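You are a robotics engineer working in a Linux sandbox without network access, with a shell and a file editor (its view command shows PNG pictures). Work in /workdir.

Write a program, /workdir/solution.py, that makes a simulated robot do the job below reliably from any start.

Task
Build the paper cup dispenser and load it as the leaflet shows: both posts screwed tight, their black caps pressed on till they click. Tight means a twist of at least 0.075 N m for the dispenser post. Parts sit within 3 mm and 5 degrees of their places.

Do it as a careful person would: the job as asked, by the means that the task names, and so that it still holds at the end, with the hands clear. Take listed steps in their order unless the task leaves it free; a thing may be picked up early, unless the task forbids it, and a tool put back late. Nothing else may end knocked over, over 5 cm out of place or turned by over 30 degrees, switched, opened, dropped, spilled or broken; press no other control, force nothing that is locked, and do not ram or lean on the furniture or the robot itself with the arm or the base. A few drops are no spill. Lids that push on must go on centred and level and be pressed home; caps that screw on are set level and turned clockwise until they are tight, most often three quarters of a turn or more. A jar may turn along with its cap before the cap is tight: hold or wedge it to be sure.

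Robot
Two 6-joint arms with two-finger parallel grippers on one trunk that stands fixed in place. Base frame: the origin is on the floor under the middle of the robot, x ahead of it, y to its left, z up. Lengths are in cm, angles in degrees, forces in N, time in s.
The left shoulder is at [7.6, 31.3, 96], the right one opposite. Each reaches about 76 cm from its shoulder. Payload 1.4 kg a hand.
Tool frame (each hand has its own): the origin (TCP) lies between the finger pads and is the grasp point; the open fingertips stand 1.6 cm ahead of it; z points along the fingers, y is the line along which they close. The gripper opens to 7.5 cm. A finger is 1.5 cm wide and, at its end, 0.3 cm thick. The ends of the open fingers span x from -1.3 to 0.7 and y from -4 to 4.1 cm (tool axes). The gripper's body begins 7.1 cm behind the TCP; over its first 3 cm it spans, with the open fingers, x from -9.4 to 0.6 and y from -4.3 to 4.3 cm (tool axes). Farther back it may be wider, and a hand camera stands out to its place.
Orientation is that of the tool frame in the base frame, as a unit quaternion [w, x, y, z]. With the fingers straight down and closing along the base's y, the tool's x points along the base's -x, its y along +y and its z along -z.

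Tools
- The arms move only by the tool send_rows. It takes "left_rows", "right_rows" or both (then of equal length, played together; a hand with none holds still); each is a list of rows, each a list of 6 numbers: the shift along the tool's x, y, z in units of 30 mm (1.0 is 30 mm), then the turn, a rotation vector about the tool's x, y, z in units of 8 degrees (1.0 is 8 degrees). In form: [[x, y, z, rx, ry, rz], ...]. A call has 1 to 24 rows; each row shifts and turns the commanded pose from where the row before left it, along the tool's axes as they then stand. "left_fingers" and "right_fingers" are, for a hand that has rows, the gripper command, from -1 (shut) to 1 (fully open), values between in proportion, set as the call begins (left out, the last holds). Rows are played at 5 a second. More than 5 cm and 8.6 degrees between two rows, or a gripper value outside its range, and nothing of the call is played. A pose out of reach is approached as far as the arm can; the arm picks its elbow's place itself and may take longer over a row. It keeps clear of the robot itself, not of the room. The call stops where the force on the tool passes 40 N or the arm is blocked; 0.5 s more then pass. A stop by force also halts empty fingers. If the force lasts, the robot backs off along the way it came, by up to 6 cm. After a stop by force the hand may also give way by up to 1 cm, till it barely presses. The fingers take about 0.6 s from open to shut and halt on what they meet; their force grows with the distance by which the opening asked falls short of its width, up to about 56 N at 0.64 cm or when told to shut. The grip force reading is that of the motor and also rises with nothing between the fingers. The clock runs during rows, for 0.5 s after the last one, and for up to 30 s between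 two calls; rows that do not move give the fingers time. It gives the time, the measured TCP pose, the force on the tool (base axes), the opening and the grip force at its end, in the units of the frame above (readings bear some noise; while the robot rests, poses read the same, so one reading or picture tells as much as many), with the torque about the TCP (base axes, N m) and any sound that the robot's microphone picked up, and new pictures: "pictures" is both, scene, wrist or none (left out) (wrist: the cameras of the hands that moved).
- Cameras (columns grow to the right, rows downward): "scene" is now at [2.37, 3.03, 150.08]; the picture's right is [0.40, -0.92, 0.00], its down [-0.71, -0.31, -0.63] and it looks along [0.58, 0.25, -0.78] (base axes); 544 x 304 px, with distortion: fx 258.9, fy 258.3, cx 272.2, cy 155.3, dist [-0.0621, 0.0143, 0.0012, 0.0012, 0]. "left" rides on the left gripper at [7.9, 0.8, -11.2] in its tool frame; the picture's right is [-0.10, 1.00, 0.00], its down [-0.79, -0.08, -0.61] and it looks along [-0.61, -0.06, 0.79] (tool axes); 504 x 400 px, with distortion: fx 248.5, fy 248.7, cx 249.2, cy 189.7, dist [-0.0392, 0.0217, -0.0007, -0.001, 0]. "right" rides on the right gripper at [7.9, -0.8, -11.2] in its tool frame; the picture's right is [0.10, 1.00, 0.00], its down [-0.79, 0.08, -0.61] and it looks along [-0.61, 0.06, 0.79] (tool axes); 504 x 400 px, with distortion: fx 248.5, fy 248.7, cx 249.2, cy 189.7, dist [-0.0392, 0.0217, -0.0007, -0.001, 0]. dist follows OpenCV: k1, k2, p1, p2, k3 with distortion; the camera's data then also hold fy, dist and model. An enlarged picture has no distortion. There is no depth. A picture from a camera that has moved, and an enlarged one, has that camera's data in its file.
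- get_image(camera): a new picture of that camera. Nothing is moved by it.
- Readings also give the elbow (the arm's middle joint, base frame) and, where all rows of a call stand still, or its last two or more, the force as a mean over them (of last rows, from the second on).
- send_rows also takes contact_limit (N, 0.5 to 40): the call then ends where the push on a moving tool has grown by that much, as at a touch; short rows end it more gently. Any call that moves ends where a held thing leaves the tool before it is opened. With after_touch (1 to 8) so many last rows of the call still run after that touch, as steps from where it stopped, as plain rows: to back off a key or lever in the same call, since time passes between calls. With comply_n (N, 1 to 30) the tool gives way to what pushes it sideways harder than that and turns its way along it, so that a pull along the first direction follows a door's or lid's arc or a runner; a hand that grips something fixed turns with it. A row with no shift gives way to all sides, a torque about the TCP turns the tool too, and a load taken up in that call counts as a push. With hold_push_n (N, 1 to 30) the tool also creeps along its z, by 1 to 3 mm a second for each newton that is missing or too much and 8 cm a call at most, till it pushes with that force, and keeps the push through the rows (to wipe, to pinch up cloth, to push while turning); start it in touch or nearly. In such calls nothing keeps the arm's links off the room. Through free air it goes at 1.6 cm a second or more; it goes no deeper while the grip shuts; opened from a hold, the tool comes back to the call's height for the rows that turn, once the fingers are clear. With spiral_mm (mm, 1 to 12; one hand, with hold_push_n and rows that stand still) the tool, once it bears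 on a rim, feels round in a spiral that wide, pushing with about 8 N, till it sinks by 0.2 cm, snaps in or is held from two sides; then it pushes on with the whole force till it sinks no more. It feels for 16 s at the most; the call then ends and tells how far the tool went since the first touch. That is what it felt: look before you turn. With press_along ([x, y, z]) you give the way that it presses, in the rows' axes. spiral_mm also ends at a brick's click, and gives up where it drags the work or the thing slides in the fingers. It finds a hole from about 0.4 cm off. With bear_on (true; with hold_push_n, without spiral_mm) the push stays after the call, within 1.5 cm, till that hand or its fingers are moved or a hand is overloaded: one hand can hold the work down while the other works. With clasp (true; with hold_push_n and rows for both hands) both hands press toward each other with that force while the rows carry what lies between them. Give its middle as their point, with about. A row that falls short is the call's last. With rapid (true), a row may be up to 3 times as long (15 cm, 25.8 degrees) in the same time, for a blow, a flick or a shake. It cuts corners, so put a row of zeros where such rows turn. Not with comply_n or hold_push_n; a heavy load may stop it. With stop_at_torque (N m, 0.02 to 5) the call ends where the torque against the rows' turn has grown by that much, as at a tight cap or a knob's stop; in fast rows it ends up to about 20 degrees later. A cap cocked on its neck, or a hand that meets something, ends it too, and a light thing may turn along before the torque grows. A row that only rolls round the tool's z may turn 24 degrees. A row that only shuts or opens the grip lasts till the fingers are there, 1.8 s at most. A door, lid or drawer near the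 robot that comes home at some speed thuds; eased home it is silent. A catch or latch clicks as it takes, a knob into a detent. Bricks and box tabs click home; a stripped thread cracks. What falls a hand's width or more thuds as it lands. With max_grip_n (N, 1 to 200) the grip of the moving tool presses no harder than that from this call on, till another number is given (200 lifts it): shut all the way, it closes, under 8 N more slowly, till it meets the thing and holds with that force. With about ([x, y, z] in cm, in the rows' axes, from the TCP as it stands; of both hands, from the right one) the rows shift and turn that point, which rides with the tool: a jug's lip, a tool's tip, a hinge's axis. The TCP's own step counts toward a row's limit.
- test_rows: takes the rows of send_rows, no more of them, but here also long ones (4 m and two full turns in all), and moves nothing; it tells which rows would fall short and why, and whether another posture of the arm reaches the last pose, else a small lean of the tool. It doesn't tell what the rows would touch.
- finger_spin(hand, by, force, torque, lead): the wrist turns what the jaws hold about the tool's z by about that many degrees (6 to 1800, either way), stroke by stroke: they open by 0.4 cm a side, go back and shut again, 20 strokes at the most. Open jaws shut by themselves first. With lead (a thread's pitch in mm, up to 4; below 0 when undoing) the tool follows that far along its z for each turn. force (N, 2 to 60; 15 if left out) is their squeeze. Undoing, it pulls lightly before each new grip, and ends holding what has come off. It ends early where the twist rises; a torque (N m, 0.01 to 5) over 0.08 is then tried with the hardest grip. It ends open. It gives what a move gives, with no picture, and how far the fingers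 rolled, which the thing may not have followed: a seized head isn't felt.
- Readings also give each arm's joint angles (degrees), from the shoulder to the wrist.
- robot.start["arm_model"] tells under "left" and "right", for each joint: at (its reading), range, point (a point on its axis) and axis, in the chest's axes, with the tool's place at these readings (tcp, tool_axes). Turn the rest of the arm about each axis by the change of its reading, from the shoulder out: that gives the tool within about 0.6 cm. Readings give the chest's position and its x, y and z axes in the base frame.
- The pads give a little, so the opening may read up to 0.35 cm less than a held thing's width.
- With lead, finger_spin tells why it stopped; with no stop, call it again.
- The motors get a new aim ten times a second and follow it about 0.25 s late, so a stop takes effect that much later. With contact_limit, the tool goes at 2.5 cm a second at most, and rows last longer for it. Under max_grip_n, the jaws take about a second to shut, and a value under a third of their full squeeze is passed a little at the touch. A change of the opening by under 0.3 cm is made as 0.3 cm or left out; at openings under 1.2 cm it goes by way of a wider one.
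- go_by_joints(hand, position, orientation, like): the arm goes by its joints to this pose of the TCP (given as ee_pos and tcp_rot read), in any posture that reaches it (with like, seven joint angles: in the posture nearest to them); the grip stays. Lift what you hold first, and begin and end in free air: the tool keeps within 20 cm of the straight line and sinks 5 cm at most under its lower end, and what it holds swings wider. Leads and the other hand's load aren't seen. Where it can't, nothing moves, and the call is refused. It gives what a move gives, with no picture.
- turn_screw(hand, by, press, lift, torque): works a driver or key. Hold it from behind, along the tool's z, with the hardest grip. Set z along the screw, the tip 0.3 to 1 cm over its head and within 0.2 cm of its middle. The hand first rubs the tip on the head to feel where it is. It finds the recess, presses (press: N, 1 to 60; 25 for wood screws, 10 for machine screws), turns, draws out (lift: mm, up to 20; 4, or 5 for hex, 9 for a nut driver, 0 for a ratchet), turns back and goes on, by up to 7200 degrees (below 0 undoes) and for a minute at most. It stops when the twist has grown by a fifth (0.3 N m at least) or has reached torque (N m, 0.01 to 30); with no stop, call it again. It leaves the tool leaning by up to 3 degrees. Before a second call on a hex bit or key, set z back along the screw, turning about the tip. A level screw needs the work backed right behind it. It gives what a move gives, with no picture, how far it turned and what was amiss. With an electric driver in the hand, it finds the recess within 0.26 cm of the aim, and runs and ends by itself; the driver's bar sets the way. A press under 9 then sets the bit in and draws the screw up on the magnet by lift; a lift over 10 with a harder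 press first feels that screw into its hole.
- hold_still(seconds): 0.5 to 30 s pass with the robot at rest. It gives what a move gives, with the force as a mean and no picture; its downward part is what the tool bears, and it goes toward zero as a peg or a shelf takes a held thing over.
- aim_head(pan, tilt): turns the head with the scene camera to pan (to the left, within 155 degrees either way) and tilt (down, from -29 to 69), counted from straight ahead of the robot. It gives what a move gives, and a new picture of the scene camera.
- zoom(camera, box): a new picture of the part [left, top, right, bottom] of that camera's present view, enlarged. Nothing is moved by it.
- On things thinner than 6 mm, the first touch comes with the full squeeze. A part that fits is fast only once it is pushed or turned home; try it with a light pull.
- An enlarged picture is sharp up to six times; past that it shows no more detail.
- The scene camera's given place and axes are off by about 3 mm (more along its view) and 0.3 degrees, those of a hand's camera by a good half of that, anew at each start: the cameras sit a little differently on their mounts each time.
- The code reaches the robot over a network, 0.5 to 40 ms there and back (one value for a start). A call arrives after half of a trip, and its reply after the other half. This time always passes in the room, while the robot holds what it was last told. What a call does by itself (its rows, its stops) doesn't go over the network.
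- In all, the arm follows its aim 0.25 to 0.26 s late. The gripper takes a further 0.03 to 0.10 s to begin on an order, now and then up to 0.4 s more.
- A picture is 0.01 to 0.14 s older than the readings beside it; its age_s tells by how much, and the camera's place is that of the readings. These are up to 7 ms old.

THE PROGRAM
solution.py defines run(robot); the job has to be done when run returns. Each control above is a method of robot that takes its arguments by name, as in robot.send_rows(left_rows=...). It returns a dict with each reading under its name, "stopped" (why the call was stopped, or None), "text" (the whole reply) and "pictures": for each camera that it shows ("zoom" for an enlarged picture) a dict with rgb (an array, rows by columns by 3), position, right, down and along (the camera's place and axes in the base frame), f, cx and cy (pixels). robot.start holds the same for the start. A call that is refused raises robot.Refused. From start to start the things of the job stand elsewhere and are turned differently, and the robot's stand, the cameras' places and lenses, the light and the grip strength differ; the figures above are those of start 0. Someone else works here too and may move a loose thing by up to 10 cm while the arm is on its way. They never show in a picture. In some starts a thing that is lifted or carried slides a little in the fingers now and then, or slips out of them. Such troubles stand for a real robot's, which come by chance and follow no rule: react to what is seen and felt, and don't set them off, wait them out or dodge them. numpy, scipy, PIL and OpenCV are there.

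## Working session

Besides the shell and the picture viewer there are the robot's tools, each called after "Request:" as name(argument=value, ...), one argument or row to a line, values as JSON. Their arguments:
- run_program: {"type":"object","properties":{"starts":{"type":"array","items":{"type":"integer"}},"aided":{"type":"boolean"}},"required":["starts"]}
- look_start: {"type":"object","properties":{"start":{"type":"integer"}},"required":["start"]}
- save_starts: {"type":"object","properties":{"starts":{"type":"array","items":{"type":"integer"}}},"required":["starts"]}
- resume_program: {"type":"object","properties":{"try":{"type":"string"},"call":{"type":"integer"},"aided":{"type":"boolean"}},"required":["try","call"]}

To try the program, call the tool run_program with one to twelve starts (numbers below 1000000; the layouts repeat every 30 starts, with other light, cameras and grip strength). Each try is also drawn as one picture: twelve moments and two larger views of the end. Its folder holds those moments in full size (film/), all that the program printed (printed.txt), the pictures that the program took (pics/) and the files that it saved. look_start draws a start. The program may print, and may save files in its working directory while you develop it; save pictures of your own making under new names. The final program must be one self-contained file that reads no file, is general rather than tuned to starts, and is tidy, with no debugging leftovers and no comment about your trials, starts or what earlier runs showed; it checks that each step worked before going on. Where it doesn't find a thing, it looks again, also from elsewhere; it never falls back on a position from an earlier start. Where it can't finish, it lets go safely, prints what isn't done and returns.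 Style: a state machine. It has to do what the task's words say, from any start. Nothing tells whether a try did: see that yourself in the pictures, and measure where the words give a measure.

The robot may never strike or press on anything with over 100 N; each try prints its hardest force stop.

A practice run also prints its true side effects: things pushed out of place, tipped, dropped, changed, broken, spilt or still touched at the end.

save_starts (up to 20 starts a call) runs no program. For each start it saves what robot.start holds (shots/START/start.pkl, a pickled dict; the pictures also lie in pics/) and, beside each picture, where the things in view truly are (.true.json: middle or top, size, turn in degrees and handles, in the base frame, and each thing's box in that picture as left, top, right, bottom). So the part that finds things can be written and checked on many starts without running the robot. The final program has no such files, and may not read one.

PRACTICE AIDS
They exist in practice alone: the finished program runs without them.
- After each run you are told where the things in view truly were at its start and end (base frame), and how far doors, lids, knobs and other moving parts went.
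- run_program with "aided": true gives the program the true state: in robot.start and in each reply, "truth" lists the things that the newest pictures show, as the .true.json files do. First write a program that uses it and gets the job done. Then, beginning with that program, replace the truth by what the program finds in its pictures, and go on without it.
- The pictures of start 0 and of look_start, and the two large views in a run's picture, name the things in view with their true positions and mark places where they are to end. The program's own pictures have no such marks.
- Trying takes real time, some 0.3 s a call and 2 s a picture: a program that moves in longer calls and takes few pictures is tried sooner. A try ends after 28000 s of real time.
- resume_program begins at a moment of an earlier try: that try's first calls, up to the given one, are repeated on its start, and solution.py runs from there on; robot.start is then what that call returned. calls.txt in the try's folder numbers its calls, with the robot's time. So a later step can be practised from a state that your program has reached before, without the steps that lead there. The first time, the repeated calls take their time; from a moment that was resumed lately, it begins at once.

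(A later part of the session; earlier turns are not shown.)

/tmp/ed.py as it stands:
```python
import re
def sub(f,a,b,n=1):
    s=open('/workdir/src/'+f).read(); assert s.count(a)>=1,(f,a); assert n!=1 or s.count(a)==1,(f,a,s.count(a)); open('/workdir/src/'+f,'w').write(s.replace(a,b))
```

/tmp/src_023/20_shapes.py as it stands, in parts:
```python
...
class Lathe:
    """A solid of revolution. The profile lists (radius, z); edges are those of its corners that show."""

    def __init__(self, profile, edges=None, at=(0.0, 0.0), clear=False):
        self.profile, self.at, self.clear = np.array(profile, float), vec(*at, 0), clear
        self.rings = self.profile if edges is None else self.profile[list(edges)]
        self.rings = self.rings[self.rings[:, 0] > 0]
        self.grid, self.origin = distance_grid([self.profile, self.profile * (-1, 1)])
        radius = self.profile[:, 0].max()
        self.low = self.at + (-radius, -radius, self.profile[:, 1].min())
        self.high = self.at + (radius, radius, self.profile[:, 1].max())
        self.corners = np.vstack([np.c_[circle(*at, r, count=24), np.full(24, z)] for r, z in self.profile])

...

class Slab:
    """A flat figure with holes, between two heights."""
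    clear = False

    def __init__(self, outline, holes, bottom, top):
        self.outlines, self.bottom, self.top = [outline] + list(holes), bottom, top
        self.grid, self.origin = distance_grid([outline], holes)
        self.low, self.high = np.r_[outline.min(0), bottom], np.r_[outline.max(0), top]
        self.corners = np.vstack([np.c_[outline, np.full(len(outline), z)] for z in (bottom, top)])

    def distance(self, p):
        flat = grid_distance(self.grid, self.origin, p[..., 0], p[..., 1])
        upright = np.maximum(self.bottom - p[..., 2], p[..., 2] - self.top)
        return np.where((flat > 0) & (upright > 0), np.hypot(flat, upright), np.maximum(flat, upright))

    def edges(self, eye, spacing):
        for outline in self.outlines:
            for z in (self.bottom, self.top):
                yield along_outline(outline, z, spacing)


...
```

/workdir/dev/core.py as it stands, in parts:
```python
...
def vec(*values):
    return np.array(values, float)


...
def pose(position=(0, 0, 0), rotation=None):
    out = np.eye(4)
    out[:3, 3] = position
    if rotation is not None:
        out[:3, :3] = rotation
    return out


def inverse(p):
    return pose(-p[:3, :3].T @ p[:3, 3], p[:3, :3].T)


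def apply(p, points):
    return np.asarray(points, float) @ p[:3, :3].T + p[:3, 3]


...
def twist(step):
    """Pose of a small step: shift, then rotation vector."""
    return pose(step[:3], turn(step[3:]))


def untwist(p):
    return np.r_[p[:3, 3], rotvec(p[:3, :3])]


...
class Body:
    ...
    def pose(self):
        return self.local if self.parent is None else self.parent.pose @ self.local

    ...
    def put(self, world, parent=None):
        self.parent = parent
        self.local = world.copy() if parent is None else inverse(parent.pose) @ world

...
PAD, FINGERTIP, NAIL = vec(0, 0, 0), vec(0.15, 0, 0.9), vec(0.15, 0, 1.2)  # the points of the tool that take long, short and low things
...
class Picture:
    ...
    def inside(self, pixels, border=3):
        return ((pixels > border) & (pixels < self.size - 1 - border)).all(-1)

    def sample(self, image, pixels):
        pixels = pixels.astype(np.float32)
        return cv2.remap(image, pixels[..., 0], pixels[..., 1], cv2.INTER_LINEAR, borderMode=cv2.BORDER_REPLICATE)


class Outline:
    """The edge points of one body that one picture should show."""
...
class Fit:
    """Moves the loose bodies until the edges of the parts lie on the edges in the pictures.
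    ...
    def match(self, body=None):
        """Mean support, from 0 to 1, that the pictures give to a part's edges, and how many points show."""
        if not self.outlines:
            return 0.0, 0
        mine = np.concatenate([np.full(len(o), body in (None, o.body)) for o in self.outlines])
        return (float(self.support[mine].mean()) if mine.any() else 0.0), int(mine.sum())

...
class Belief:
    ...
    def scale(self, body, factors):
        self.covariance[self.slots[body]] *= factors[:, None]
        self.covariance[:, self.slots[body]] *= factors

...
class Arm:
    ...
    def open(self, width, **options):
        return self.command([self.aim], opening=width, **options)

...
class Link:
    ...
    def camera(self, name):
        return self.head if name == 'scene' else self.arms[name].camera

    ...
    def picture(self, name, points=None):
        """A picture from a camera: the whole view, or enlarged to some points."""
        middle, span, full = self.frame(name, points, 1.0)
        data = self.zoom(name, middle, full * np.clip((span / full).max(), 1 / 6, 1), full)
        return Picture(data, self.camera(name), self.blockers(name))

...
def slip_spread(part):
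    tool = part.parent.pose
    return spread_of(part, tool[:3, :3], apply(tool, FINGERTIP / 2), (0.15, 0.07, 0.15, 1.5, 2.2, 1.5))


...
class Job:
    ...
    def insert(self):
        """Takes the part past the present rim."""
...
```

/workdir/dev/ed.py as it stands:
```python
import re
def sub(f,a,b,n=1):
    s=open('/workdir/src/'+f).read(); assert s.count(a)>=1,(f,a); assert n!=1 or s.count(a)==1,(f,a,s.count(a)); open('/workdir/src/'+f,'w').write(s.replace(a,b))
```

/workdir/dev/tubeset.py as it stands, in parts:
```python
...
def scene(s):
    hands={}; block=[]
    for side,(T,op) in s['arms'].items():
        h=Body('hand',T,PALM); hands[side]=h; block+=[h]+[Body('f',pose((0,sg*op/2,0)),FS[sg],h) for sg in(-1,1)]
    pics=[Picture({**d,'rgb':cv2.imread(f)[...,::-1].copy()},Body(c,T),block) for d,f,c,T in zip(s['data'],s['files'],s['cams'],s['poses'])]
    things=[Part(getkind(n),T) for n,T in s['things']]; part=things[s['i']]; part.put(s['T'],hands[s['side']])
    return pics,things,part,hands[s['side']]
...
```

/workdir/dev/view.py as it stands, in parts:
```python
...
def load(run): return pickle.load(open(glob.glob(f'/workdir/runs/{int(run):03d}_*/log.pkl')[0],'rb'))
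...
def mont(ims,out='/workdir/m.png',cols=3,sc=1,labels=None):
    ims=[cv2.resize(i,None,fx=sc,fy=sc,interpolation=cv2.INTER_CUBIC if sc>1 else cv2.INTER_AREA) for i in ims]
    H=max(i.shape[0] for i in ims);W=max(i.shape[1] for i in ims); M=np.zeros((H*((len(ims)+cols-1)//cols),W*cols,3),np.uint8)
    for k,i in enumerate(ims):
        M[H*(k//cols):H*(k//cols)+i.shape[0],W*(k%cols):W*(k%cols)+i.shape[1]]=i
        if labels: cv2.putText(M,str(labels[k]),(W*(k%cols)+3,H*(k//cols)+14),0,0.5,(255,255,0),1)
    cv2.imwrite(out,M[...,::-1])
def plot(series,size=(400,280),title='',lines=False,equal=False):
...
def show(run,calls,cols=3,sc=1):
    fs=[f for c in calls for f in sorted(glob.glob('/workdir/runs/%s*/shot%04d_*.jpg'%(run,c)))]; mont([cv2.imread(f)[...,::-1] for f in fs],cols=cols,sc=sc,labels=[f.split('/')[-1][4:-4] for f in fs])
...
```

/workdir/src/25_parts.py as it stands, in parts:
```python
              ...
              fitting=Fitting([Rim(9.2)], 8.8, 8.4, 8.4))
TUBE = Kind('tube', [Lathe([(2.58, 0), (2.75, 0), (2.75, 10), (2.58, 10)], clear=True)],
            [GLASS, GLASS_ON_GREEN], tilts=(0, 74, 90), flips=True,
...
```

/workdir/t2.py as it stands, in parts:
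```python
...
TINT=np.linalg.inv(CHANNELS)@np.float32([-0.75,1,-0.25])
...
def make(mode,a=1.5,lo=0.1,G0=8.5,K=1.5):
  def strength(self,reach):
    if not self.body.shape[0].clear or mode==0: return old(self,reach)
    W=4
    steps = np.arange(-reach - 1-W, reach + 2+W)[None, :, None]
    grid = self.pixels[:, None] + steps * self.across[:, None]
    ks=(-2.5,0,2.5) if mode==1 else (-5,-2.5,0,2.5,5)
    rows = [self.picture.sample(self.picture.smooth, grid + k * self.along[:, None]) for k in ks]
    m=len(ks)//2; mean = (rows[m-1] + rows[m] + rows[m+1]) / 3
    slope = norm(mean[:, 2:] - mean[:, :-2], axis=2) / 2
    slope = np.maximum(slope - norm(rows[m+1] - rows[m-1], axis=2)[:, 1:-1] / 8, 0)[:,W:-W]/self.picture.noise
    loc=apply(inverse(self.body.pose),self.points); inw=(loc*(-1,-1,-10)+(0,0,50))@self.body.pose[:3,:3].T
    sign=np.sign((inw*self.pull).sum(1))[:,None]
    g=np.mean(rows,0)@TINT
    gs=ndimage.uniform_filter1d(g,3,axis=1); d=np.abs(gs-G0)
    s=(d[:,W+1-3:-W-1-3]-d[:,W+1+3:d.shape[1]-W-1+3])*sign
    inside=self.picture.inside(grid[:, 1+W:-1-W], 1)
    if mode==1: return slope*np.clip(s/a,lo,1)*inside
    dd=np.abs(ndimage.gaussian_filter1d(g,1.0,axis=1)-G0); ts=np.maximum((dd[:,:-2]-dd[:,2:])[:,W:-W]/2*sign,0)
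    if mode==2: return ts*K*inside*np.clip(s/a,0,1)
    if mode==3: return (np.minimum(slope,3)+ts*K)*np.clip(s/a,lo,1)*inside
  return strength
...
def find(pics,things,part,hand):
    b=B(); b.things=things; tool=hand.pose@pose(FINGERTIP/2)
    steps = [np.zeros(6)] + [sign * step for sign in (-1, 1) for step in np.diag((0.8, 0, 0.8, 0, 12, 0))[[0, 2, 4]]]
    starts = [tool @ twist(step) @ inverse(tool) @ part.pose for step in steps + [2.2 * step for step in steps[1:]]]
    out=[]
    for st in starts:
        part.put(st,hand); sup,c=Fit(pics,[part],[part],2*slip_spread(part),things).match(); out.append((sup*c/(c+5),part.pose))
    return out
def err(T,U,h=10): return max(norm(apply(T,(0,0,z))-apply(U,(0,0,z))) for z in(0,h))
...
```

View /workdir/m.png

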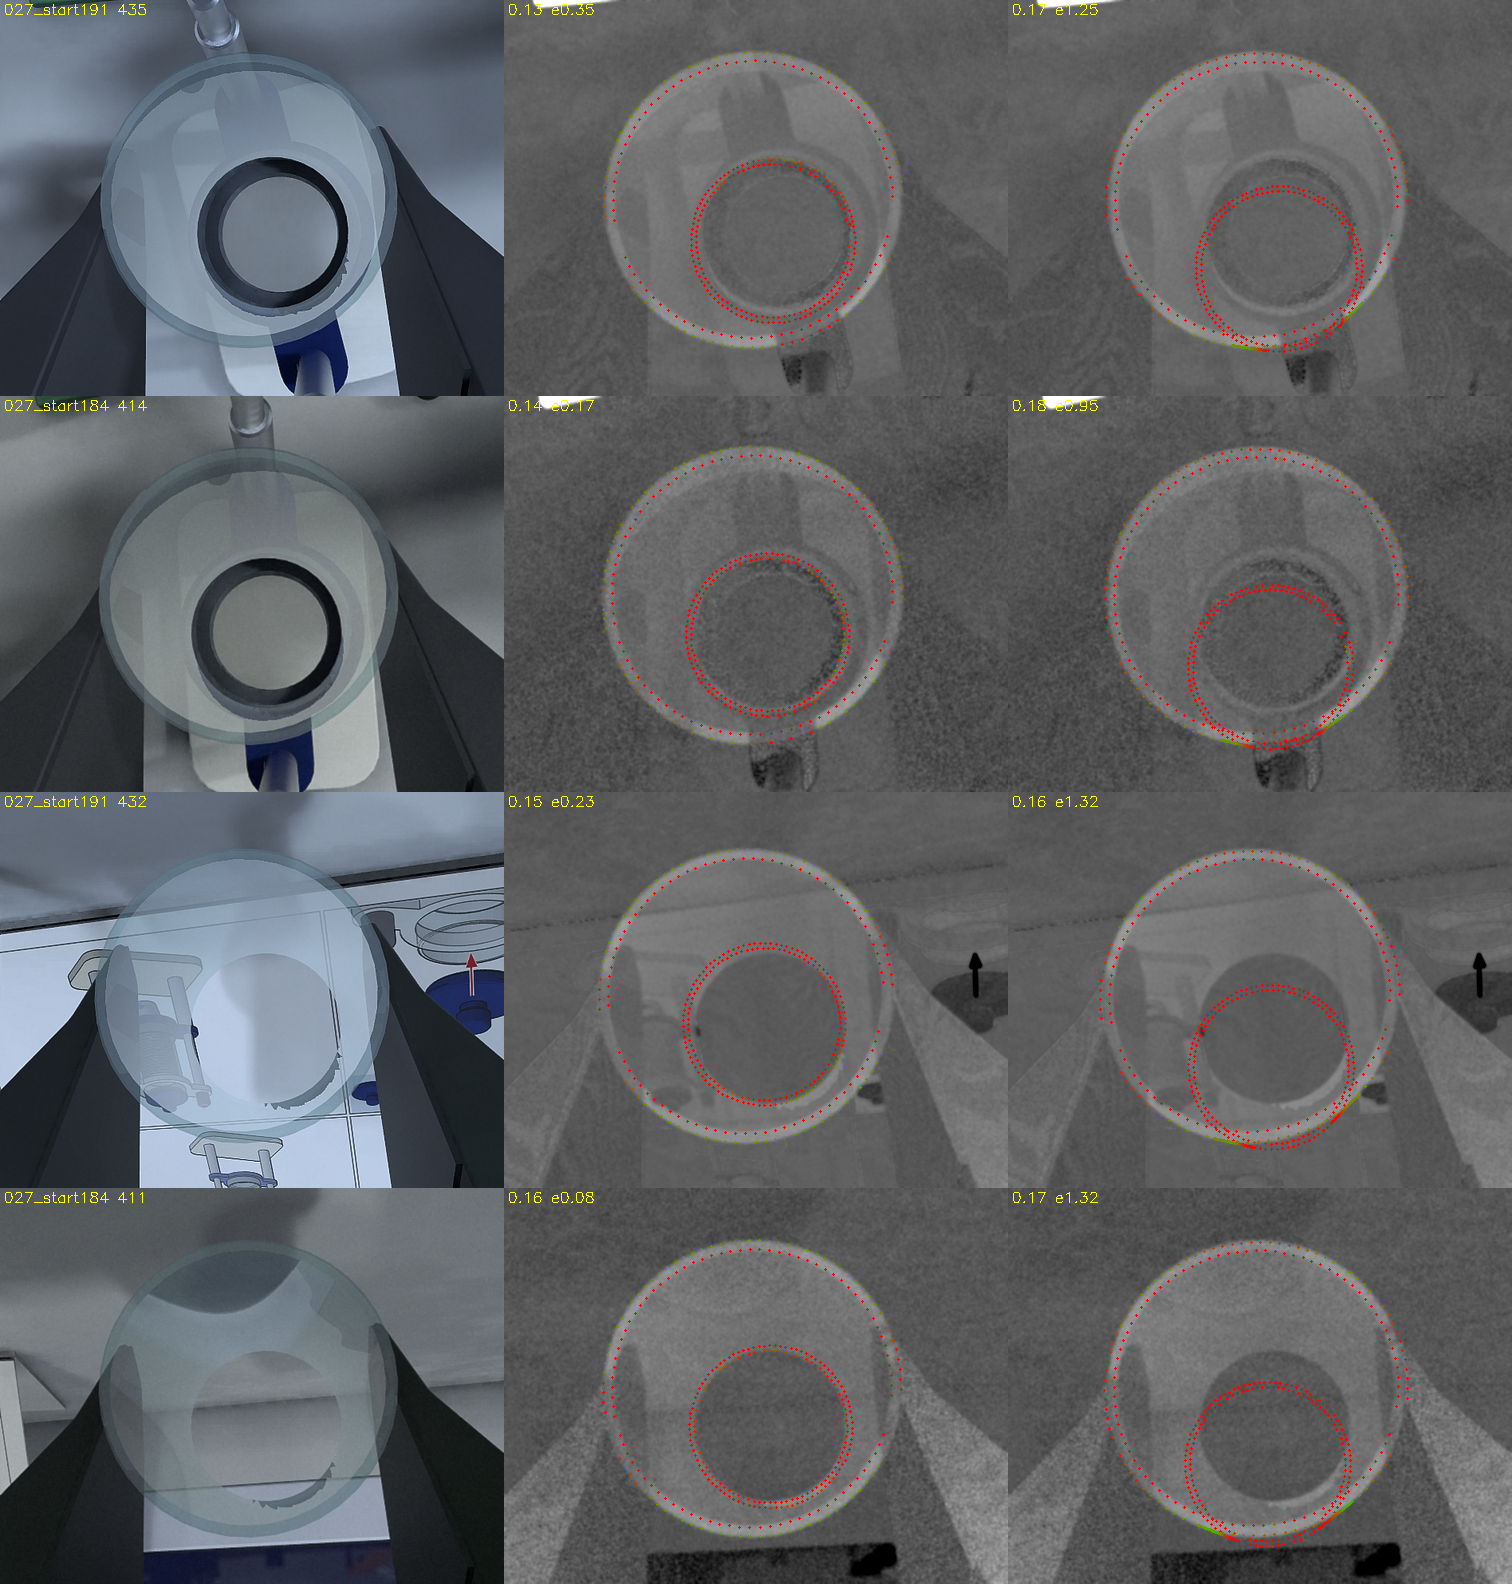

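```bash
cd /workdir; cat > t.py <<'E'
import sys; sys.path.insert(0,'dev')
from ed import sub
sub('20_shapes.py','''    def __init__(self, profile, edges=None, at=(0.0, 0.0), clear=False):
        self.profile, self.at, self.clear = np.array(profile, float), vec(*at, 0), clear
''','''    clear = False

    def __init__(self, profile, edges=None, at=(0.0, 0.0)):
        self.profile, self.at = np.array(profile, float), vec(*at, 0)
''')
sub('20_shapes.py','''corners that show."""

    clear = False''','''corners that show."""
    clear = False''')
sub('20_shapes.py','''class Slab:''','''class Glass(Lathe):
    """A clear tube. Only those edges show that have both their faces to one side, and they all run with that side alike."""
    clear = True

    def edges(self, eye, spacing):
        for points, tangents in super().edges(eye, spacing):
            outward, normals = points * (1, 1, 0), np.cross(tangents, eye - points)
            to_wall = np.sign(self.profile.mean(0) - np.c_[norm(outward, axis=1), points[:, 2]])
            side = np.sign((normals * outward).sum(1)) * to_wall[:, 0] + np.sign(normals[:, 2]) * to_wall[:, 1]
            yield points[side != 0], (tangents * side[:, None])[side != 0]


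class Slab:''')
sub('25_parts.py','''[Lathe([(2.58, 0), (2.75, 0), (2.75, 10), (2.58, 10)], clear=True)]''','''[Glass([(2.5, 0), (2.75, 0), (2.75, 10), (2.5, 10)])]''')
E
python t.py; cat > t4.py <<'E'
from t2 import *
from view import plot,mont
S=pickle.load(open('dev/set_tube.pkl','rb'))
prof=collections.defaultdict(list)
for s in S:
    if s['state'] not in('LIFT','CARRY','ALIGN') or s['bad']: continue
    pics,things,part,hand=scene(s)
    for p in pics:
        if p.camera.name=='scene': continue
        o=Outline(p,part,things)
        if len(o)<10 or np.median(o.scale)<20: continue
        xs=np.linspace(-0.6,0.6,49); grid=o.pixels[:,None]+(xs[None]*o.scale[:,None])[...,None]*o.across[:,None]
        v=p.sample(p.smooth,grid); g=v@TINT; ok=(g.max(1)<10)&p.inside(grid).all(1)
        loc=apply(inverse(part.pose),o.points); r=norm(loc[:,:2],axis=1)
        for name,m in (('sil',o.curve>=4),('outer',(o.curve<4)&(r>2.6)),('inner',(o.curve<4)&(r<2.6))):
            m=m&ok; prof[name]+=list(np.stack([g[m],v[m][...,0]-v[m][:,:1,0]],1))
ims=[]
for c in (0,1):
  for k,v in prof.items():
    v=np.array(v)[:,c]; ims.append(plot([(xs,np.percentile(v,q,axis=0)) for q in(25,50,75)],title='%s %d'%(k,len(v)),lines=True))
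mont(ims)
E
OMP_NUM_THREADS=1 python t4.py
```

```text
(no output)
```

View /workdir/m.png

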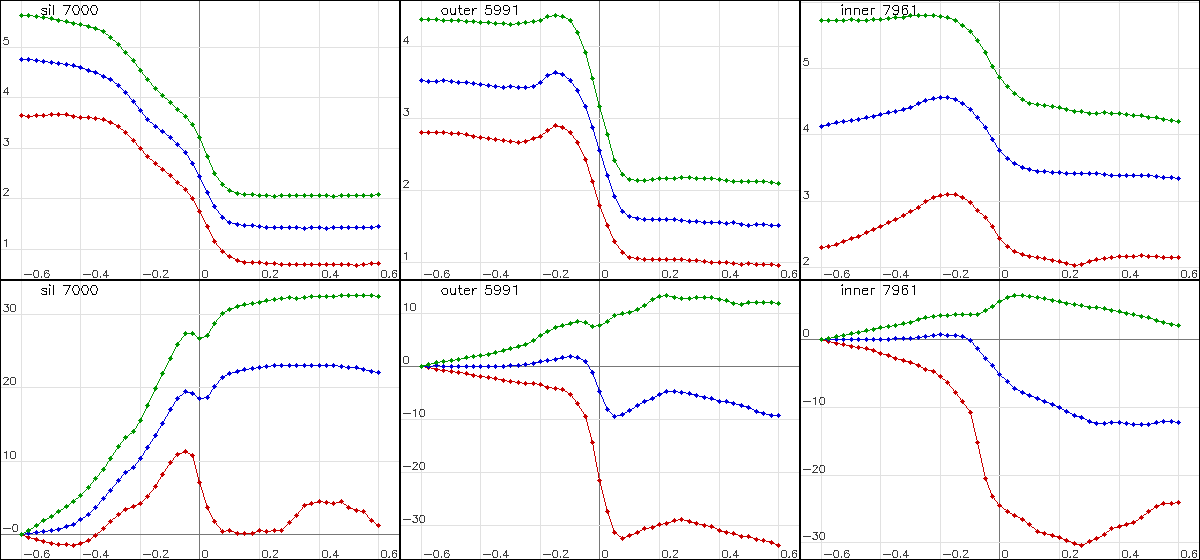

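```bash
cd /workdir; sed -i 's/Glass(\[(2.5, 0), (2.75, 0), (2.75, 10), (2.5, 10)\])/Glass([(2.52, 0), (2.75, 0), (2.75, 10), (2.52, 10)])/' src/25_parts.py; python - <<'E'
s=open('t2.py').read()
s=s.replace("""    loc=apply(inverse(self.body.pose),self.points); inw=(loc*(-1,-1,-10)+(0,0,50))@self.body.pose[:3,:3].T
    sign=np.sign((inw*self.pull).sum(1))[:,None]
""","    sign=-1\n")
s=s.replace("    if mode==3:","    if mode==4: return ts*K*inside/(0.03+0.12*self.picture.noise)\n    if mode==5: return np.minimum(ts*K,1+slope)*inside\n    if mode==6: return np.minimum(ts*K,6)*inside\n    if mode==3:")
open('t2.py','w').write(s)
E
export OMP_NUM_THREADS=1; (timeout 560 python t2.py "(0,)" "(1,0.8,0.05)" "(3,0.8,0.05,8.5,10)" "(6,0,0,8.5,15)" > o1.txt 2>&1 &); timeout 560 python t2.py "(2,0.8,0,8.5,15)" "(4,0,0,8.5,1.5)" "(5,0,0,8.5,20)" "(2,0.8,0,8.5,30)"; sleep 5; cat o1.txt
```

```text
(2,0.8,0,8.5,15) 37 first [0.4  0.44 0.51] ratio [33.33  1.16  0.87  0.74  0.71  0.69  0.67  0.66] med 0.57 err [0.14 0.44 0.7 ] 18s
(4,0,0,8.5,1.5) 37 first [0.34 0.41 0.48] ratio [31.35  1.15  0.88  0.68  0.68  0.68  0.68  0.67] med 0.60 err [0.13 0.44 0.71] 16s
(5,0,0,8.5,20) 37 first [0.37 0.44 0.49] ratio [1.01 0.88 0.81 0.77 0.72 0.72 0.72 0.7 ] med 0.61 err [0.12 0.46 0.72] 15s
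(2,0.8,0,8.5,30) 37 first [0.49 0.52 0.59] ratio [38.93  1.13  0.87  0.72  0.71  0.7   0.68  0.67] med 0.58 err [0.13 0.44 0.7 ] 16s
(0,) 37 first [0.38 0.42 0.5 ] ratio [1.05 1.04 0.93 0.93 0.91 0.86 0.83 0.82] med 0.68 err [0.13 0.45 0.69] 14s
(1,0.8,0.05) 37 first [0.34 0.39 0.46] ratio [30.79 23.84  1.    0.88  0.85  0.83  0.8   0.77] med 0.60 err [0.12 0.47 0.69] 16s
(3,0.8,0.05,8.5,10) 37 first [0.43 0.48 0.54] ratio [33.12  1.09  0.88  0.77  0.71  0.71  0.71  0.7 ] med 0.60 err [0.12 0.45 0.7 ] 15s
(6,0,0,8.5,15) 37 first [0.35 0.39 0.45] ratio [31.97  0.89  0.83  0.83  0.77  0.76  0.76  0.71] med 0.60 err [0.16 0.42 0.64] 14s
```

```bash
cd /workdir; OMP_NUM_THREADS=1 python t3.py "(2,0.8,0,8.5,15)"
```

```text
(no output)
```

View /workdir/m.png

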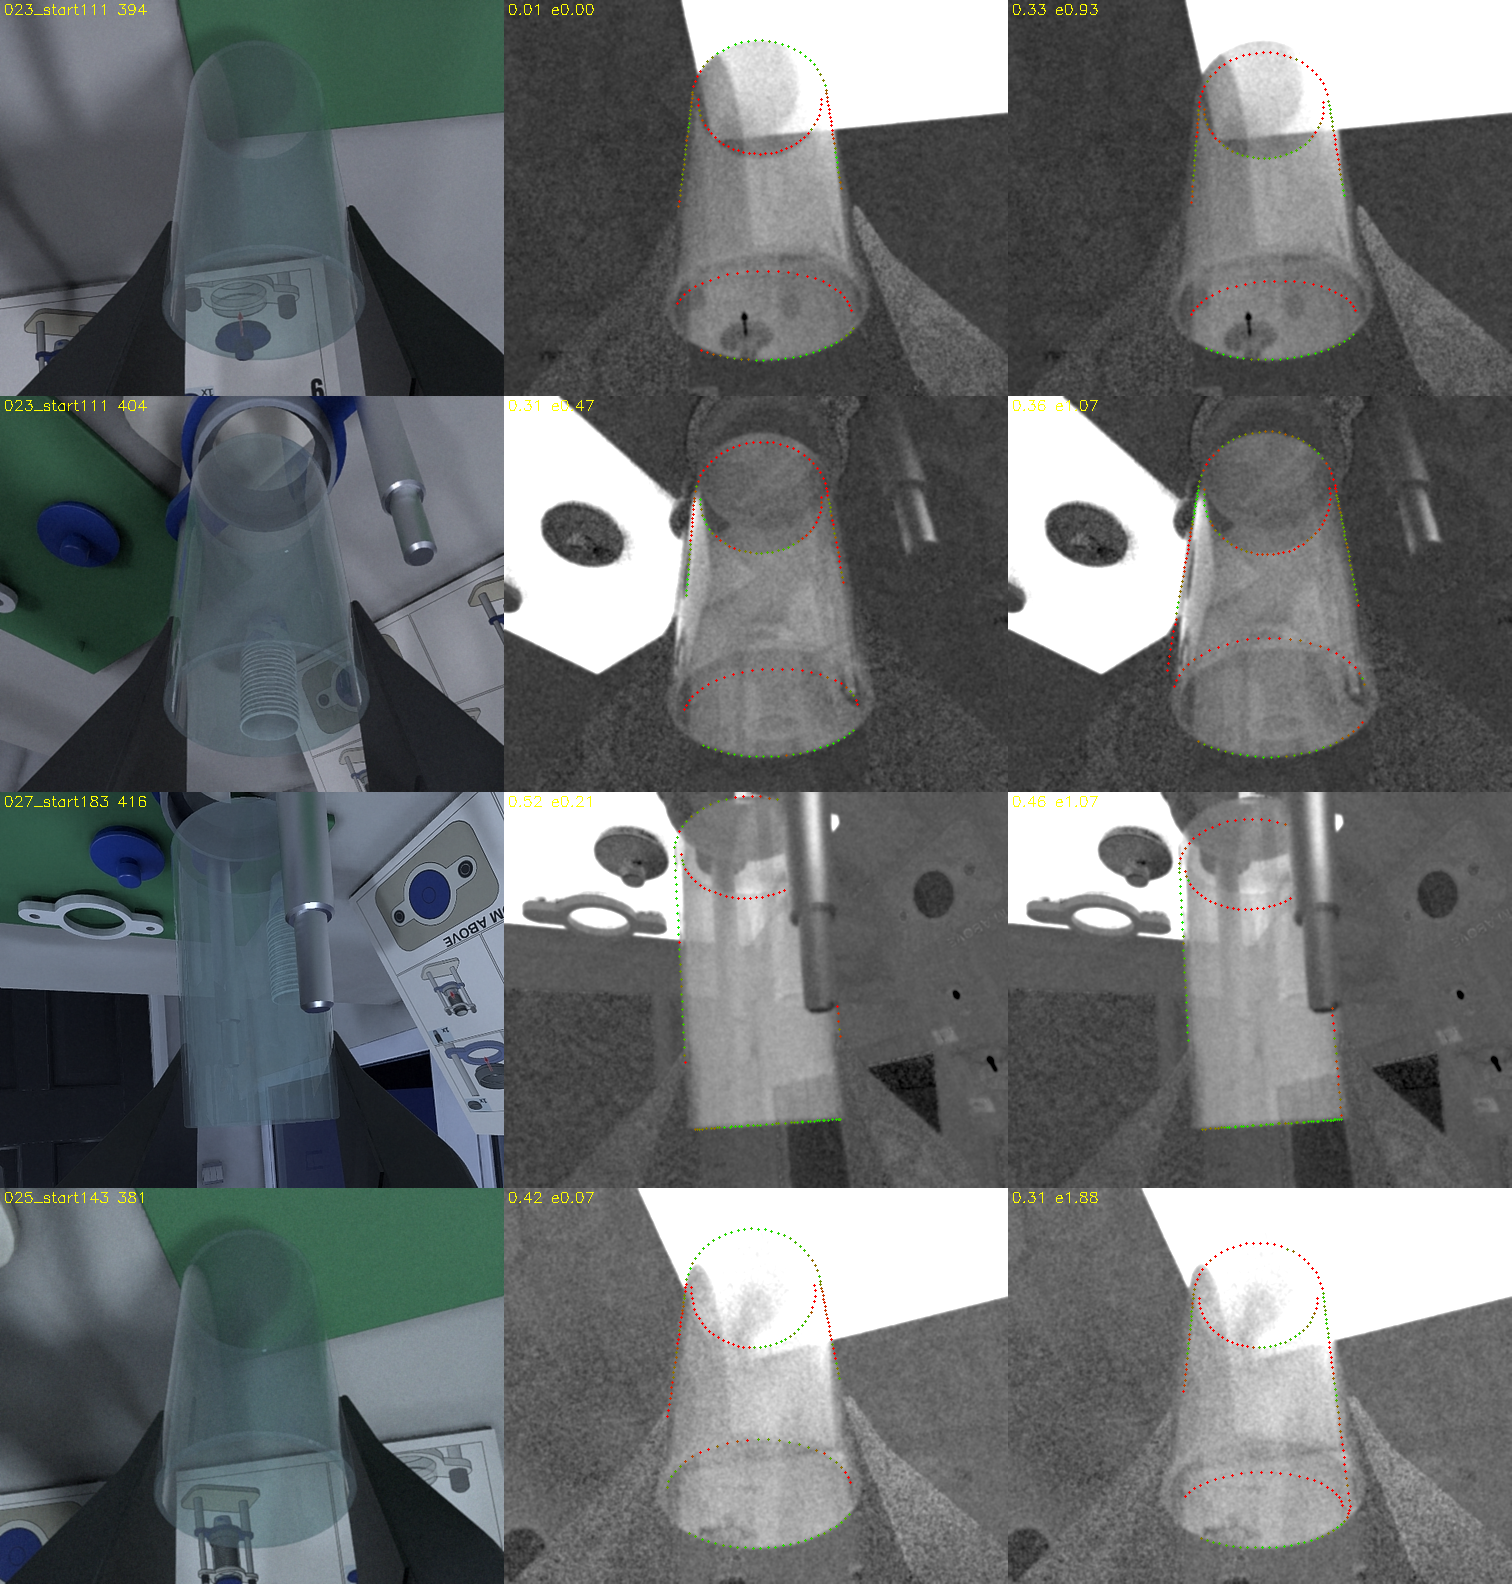

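```bash
cd /workdir; cat > t5.py <<'E'
from t2 import *
S=pickle.load(open('dev/set_tube.pkl','rb'))
whole=[s for s in S if s['state'] in('LIFT','CARRY') and s['cams']==[s['side']]]
seen=set(); W=[]
for s in whole:
    if (s['run'],s['state']) not in seen: seen.add((s['run'],s['state'])); W.append(s)
Outline.strength=make(2,0.8,0,8.5,15); rng=np.random.default_rng(0); refs={}
for s in W[int(sys.argv[1])::2]:
    pics,things,part,hand=scene(s); T=part.pose; R=find(pics,things,part,hand); b=max(R,key=lambda r:r[0])
    tool=hand.pose@pose(FINGERTIP/2); Q=list(R)
    for k in range(60):
        base=T if k<40 else max(Q,key=lambda r:r[0])[1]
        part.put(tool@twist(rng.normal(0,1,6)*(0.5,0.05,0.5,1,4,1)*(1 if k<40 else 0.4))@inverse(tool)@base,hand); sup,c=Fit(pics,[part],[part],slip_spread(part),things).match(); Q.append((sup*c/(c+5),part.pose))
    q=max(Q,key=lambda r:r[0]); refs[s['run'],s['n']]=q[1]
    d=untwist(inverse(tool)@q[1]@inverse(T)@tool)
    print(s['run'][4:],s['n'],s['state'],'first %.2f e%.2f | best %.2f e%.2f | brute %.2f from ref %.2f'%(R[0][0],err(R[0][1],q[1]),b[0],err(b[1],q[1]),q[0],err(q[1],T)),d if err(q[1],T)>0.35 else '',flush=True)
pickle.dump(refs,open('refs%s.pkl'%sys.argv[1],'wb'))
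E
export OMP_NUM_THREADS=1; (timeout 560 python t5.py 0 > o1.txt 2>&1 &); timeout 560 python t5.py 1; sleep 8; cat o1.txt
```

```text
start107 370 CARRY first 0.53 e0.02 | best 0.53 e0.00 | brute 0.53 from ref 0.25 
start110 854 CARRY first 0.46 e0.02 | best 0.46 e0.00 | brute 0.46 from ref 0.49 [ 0.29 -0.08 -0.14 -0.43 -3.79  0.19]
start111 404 CARRY first 0.50 e0.02 | best 0.50 e0.01 | brute 0.51 from ref 0.72 [ 0.46  0.16 -0.25  0.97 -3.79 -0.72]
start91 428 CARRY first 0.40 e0.02 | best 0.40 e0.00 | brute 0.41 from ref 0.21 
start128 517 CARRY first 0.57 e0.01 | best 0.58 e0.00 | brute 0.58 from ref 0.21 
start143 383 CARRY first 0.42 e0.04 | best 0.43 e0.00 | brute 0.43 from ref 0.11 
start144 436 CARRY first 0.46 e0.01 | best 0.46 e0.02 | brute 0.47 from ref 0.07 
start149 399 CARRY first 0.48 e0.00 | best 0.48 e0.01 | brute 0.48 from ref 0.23 
start133 425 CARRY first 0.51 e0.01 | best 0.51 e0.02 | brute 0.52 from ref 0.28 
start173 469 LIFT first 0.45 e0.02 | best 0.45 e0.02 | brute 0.45 from ref 0.05 
start179 455 LIFT first 0.55 e0.01 | best 0.55 e0.00 | brute 0.55 from ref 0.03 
start180 417 LIFT first 0.53 e0.01 | best 0.54 e0.00 | brute 0.55 from ref 0.13 
start182 436 LIFT first 0.44 e0.03 | best 0.45 e0.02 | brute 0.46 from ref 0.05 
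start183 414 LIFT first 0.45 e0.10 | best 0.48 e0.01 | brute 0.49 from ref 0.26 
start184 411 LIFT first 0.62 e0.01 | best 0.62 e0.01 | brute 0.63 from ref 0.10 
start185 419 LIFT first 0.54 e0.00 | best 0.54 e0.00 | brute 0.55 from ref 0.07 
start191 432 LIFT first 0.61 e0.01 | best 0.61 e0.00 | brute 0.61 from ref 0.11 
start195 451 LIFT first 0.53 e0.01 | best 0.53 e0.02 | brute 0.54 from ref 0.31 
start107 368 LIFT first 0.53 e0.01 | best 0.53 e0.01 | brute 0.54 from ref 0.42 [ 0.21 -0.06 -0.27 -0.07 -2.31  0.63]
start110 852 LIFT first 0.55 e0.00 | best 0.55 e0.00 | brute 0.55 from ref 0.49 [ 0.31 -0.08 -0.1   0.05 -3.91  0.77]
start111 394 LIFT first 0.50 e0.00 | best 0.51 e0.00 | brute 0.51 from ref 0.69 [ 0.44  0.15 -0.23  1.14 -3.69 -0.32]
start91 426 LIFT first 0.46 e0.01 | best 0.46 e0.00 | brute 0.46 from ref 0.08 
start128 515 LIFT first 0.48 e0.01 | best 0.48 e0.00 | brute 0.49 from ref 0.17 
start143 381 LIFT first 0.42 e0.01 | best 0.42 e0.00 | brute 0.43 from ref 0.07 
start144 434 LIFT first 0.49 e0.01 | best 0.49 e0.01 | brute 0.50 from ref 0.05 
start149 397 LIFT first 0.55 e0.02 | best 0.55 e0.00 | brute 0.55 from ref 0.15 
start133 423 LIFT first 0.53 e0.00 | best 0.53 e0.00 | brute 0.53 from ref 0.06 
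start138 442 LIFT first 0.59 e0.00 | best 0.59 e0.00 | brute 0.59 from ref 0.04 
start173 471 CARRY first 0.49 e0.00 | best 0.49 e0.00 | brute 0.49 from ref 0.06 
start179 457 CARRY first 0.53 e0.01 | best 0.54 e0.00 | brute 0.54 from ref 0.03 
start180 419 CARRY first 0.51 e0.02 | best 0.51 e0.02 | brute 0.52 from ref 0.10 
start182 438 CARRY first 0.50 e0.09 | best 0.50 e0.08 | brute 0.51 from ref 0.13 
start183 416 CARRY first 0.52 e0.01 | best 0.52 e0.00 | brute 0.52 from ref 0.21 
start184 414 CARRY first 0.56 e0.00 | best 0.56 e0.01 | brute 0.57 from ref 0.22 
start185 421 CARRY first 0.46 e0.01 | best 0.46 e0.03 | brute 0.47 from ref 0.08 
start191 435 CARRY first 0.52 e0.00 | best 0.52 e0.01 | brute 0.52 from ref 0.14 
start195 453 CARRY first 0.48 e0.03 | best 0.48 e0.00 | brute 0.48 from ref 0.30 
```

```bash
cd /workdir; ls; wc -l src/*.py; ps aux --sort=-rss | head -5; cat t2.py
```

```text
dev
m.png
m0.png
m1.png
m2.png
o1.txt
o2.txt
pics
refs0.pkl
refs1.pkl
runs
shots
solution.py
src
start0
t.py
t2.py
t3.py
t4.py
t5.py
t6.py
t7.py
t8.py
t9.py
    15 src/00_head.py
   112 src/10_geometry.py
   225 src/20_shapes.py
   142 src/25_parts.py
   224 src/30_fit.py
   216 src/35_scan.py
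   122 src/40_kinematics.py
   338 src/45_arm.py
   257 src/50_planner.py
   175 src/60_bench.py
   510 src/70_job.py
  2336 total
USER       PID %CPU %MEM    VSZ   RSS TTY      STAT START   TIME COMMAND
root         1  0.4  0.3  66040 14176 ?        S<Ll Dec26   2:20 /process_api --firecracker-init --addr 0.0.0.0:2024 --max-ws-buffer-size 32768 --block-local-connections --log-vsock-port 5002 --control-vsock-port 5001 --listen-vsock-port 2024 --tcp-readiness-only --auth-required
agent     8148  0.0  0.1   7112  4172 ?        R    06:56   0:00 ps aux --sort=-rss
agent      446  0.0  0.0   6248  3772 ?        Ss   Dec26   0:00 bash /dev/fd/3
import sys; sys.path.insert(0,'dev')
from tubeset import *
import core
TINT=np.linalg.inv(CHANNELS)@np.float32([-0.75,1,-0.25])
old=Outline.strength
def make(mode,a=1.5,lo=0.1,G0=8.5,K=1.5):
  def strength(self,reach):
    if not self.body.shape[0].clear or mode==0: return old(self,reach)
    W=4
    steps = np.arange(-reach - 1-W, reach + 2+W)[None, :, None]
    grid = self.pixels[:, None] + steps * self.across[:, None]
    ks=(-2.5,0,2.5) if mode==1 else (-5,-2.5,0,2.5,5)
    rows = [self.picture.sample(self.picture.smooth, grid + k * self.along[:, None]) for k in ks]
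    m=len(ks)//2; mean = (rows[m-1] + rows[m] + rows[m+1]) / 3
    slope = norm(mean[:, 2:] - mean[:, :-2], axis=2) / 2
    slope = np.maximum(slope - norm(rows[m+1] - rows[m-1], axis=2)[:, 1:-1] / 8, 0)[:,W:-W]/self.picture.noise
    sign=-1
    g=np.mean(rows,0)@TINT
    gs=ndimage.uniform_filter1d(g,3,axis=1); d=np.abs(gs-G0)
    s=(d[:,W+1-3:-W-1-3]-d[:,W+1+3:d.shape[1]-W-1+3])*sign
    inside=self.picture.inside(grid[:, 1+W:-1-W], 1)
    if mode==1: return slope*np.clip(s/a,lo,1)*inside
    dd=np.abs(ndimage.gaussian_filter1d(g,1.0,axis=1)-G0); ts=np.maximum((dd[:,:-2]-dd[:,2:])[:,W:-W]/2*sign,0)
    if mode==2: return ts*K*inside*np.clip(s/a,0,1)
    if mode==4: return ts*K*inside/(0.03+0.12*self.picture.noise)
    if mode==5: return np.minimum(ts*K,1+slope)*inside
    if mode==6: return np.minimum(ts*K,6)*inside
    if mode==3: return (np.minimum(slope,3)+ts*K)*np.clip(s/a,lo,1)*inside
  return strength
class B:
    best_of=Bench.best_of
def find(pics,things,part,hand):
    b=B(); b.things=things; tool=hand.pose@pose(FINGERTIP/2)
    steps = [np.zeros(6)] + [sign * step for sign in (-1, 1) for step in np.diag((0.8, 0, 0.8, 0, 12, 0))[[0, 2, 4]]]
    starts = [tool @ twist(step) @ inverse(tool) @ part.pose for step in steps + [2.2 * step for step in steps[1:]]]
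    out=[]
    for st in starts:
        part.put(st,hand); sup,c=Fit(pics,[part],[part],2*slip_spread(part),things).match(); out.append((sup*c/(c+5),part.pose))
    return out
def err(T,U,h=10): return max(norm(apply(T,(0,0,z))-apply(U,(0,0,z))) for z in(0,h))
if __name__=='__main__':
  S=pickle.load(open('dev/set_tube.pkl','rb'))
  whole=[s for s in S if s['state'] in('LIFT','CARRY') and s['cams']==[s['side']]]
  seen=set(); W=[]
  for s in whole:
    if (s['run'],s['state']) not in seen: seen.add((s['run'],s['state'])); W.append(s)
  for a in sys.argv[1:]:
    args=eval(a); Outline.strength=make(*args); t0=time.time(); rows=[]
    for s in W:
        pics,things,part,hand=scene(s); T=part.pose; R=find(pics,things,part,hand)
        good=max([r[0] for r in R if err(r[1],T)<0.5],default=0); bad=max([r[0] for r in R if err(r[1],T)>0.8],default=0)
        rows.append((R[0][0],good,bad,err(R[0][1],T),bad/max(good,0.01)))
    r=np.array(rows); print(a,len(r),'first',np.percentile(r[:,0],[0,10,50]),'ratio',np.sort(r[:,4])[::-1][:8],'med %.2f'%np.median(r[:,4]),'err',np.percentile(r[:,3],[50,90,100]),'%.0fs'%(time.time()-t0),flush=True)
```

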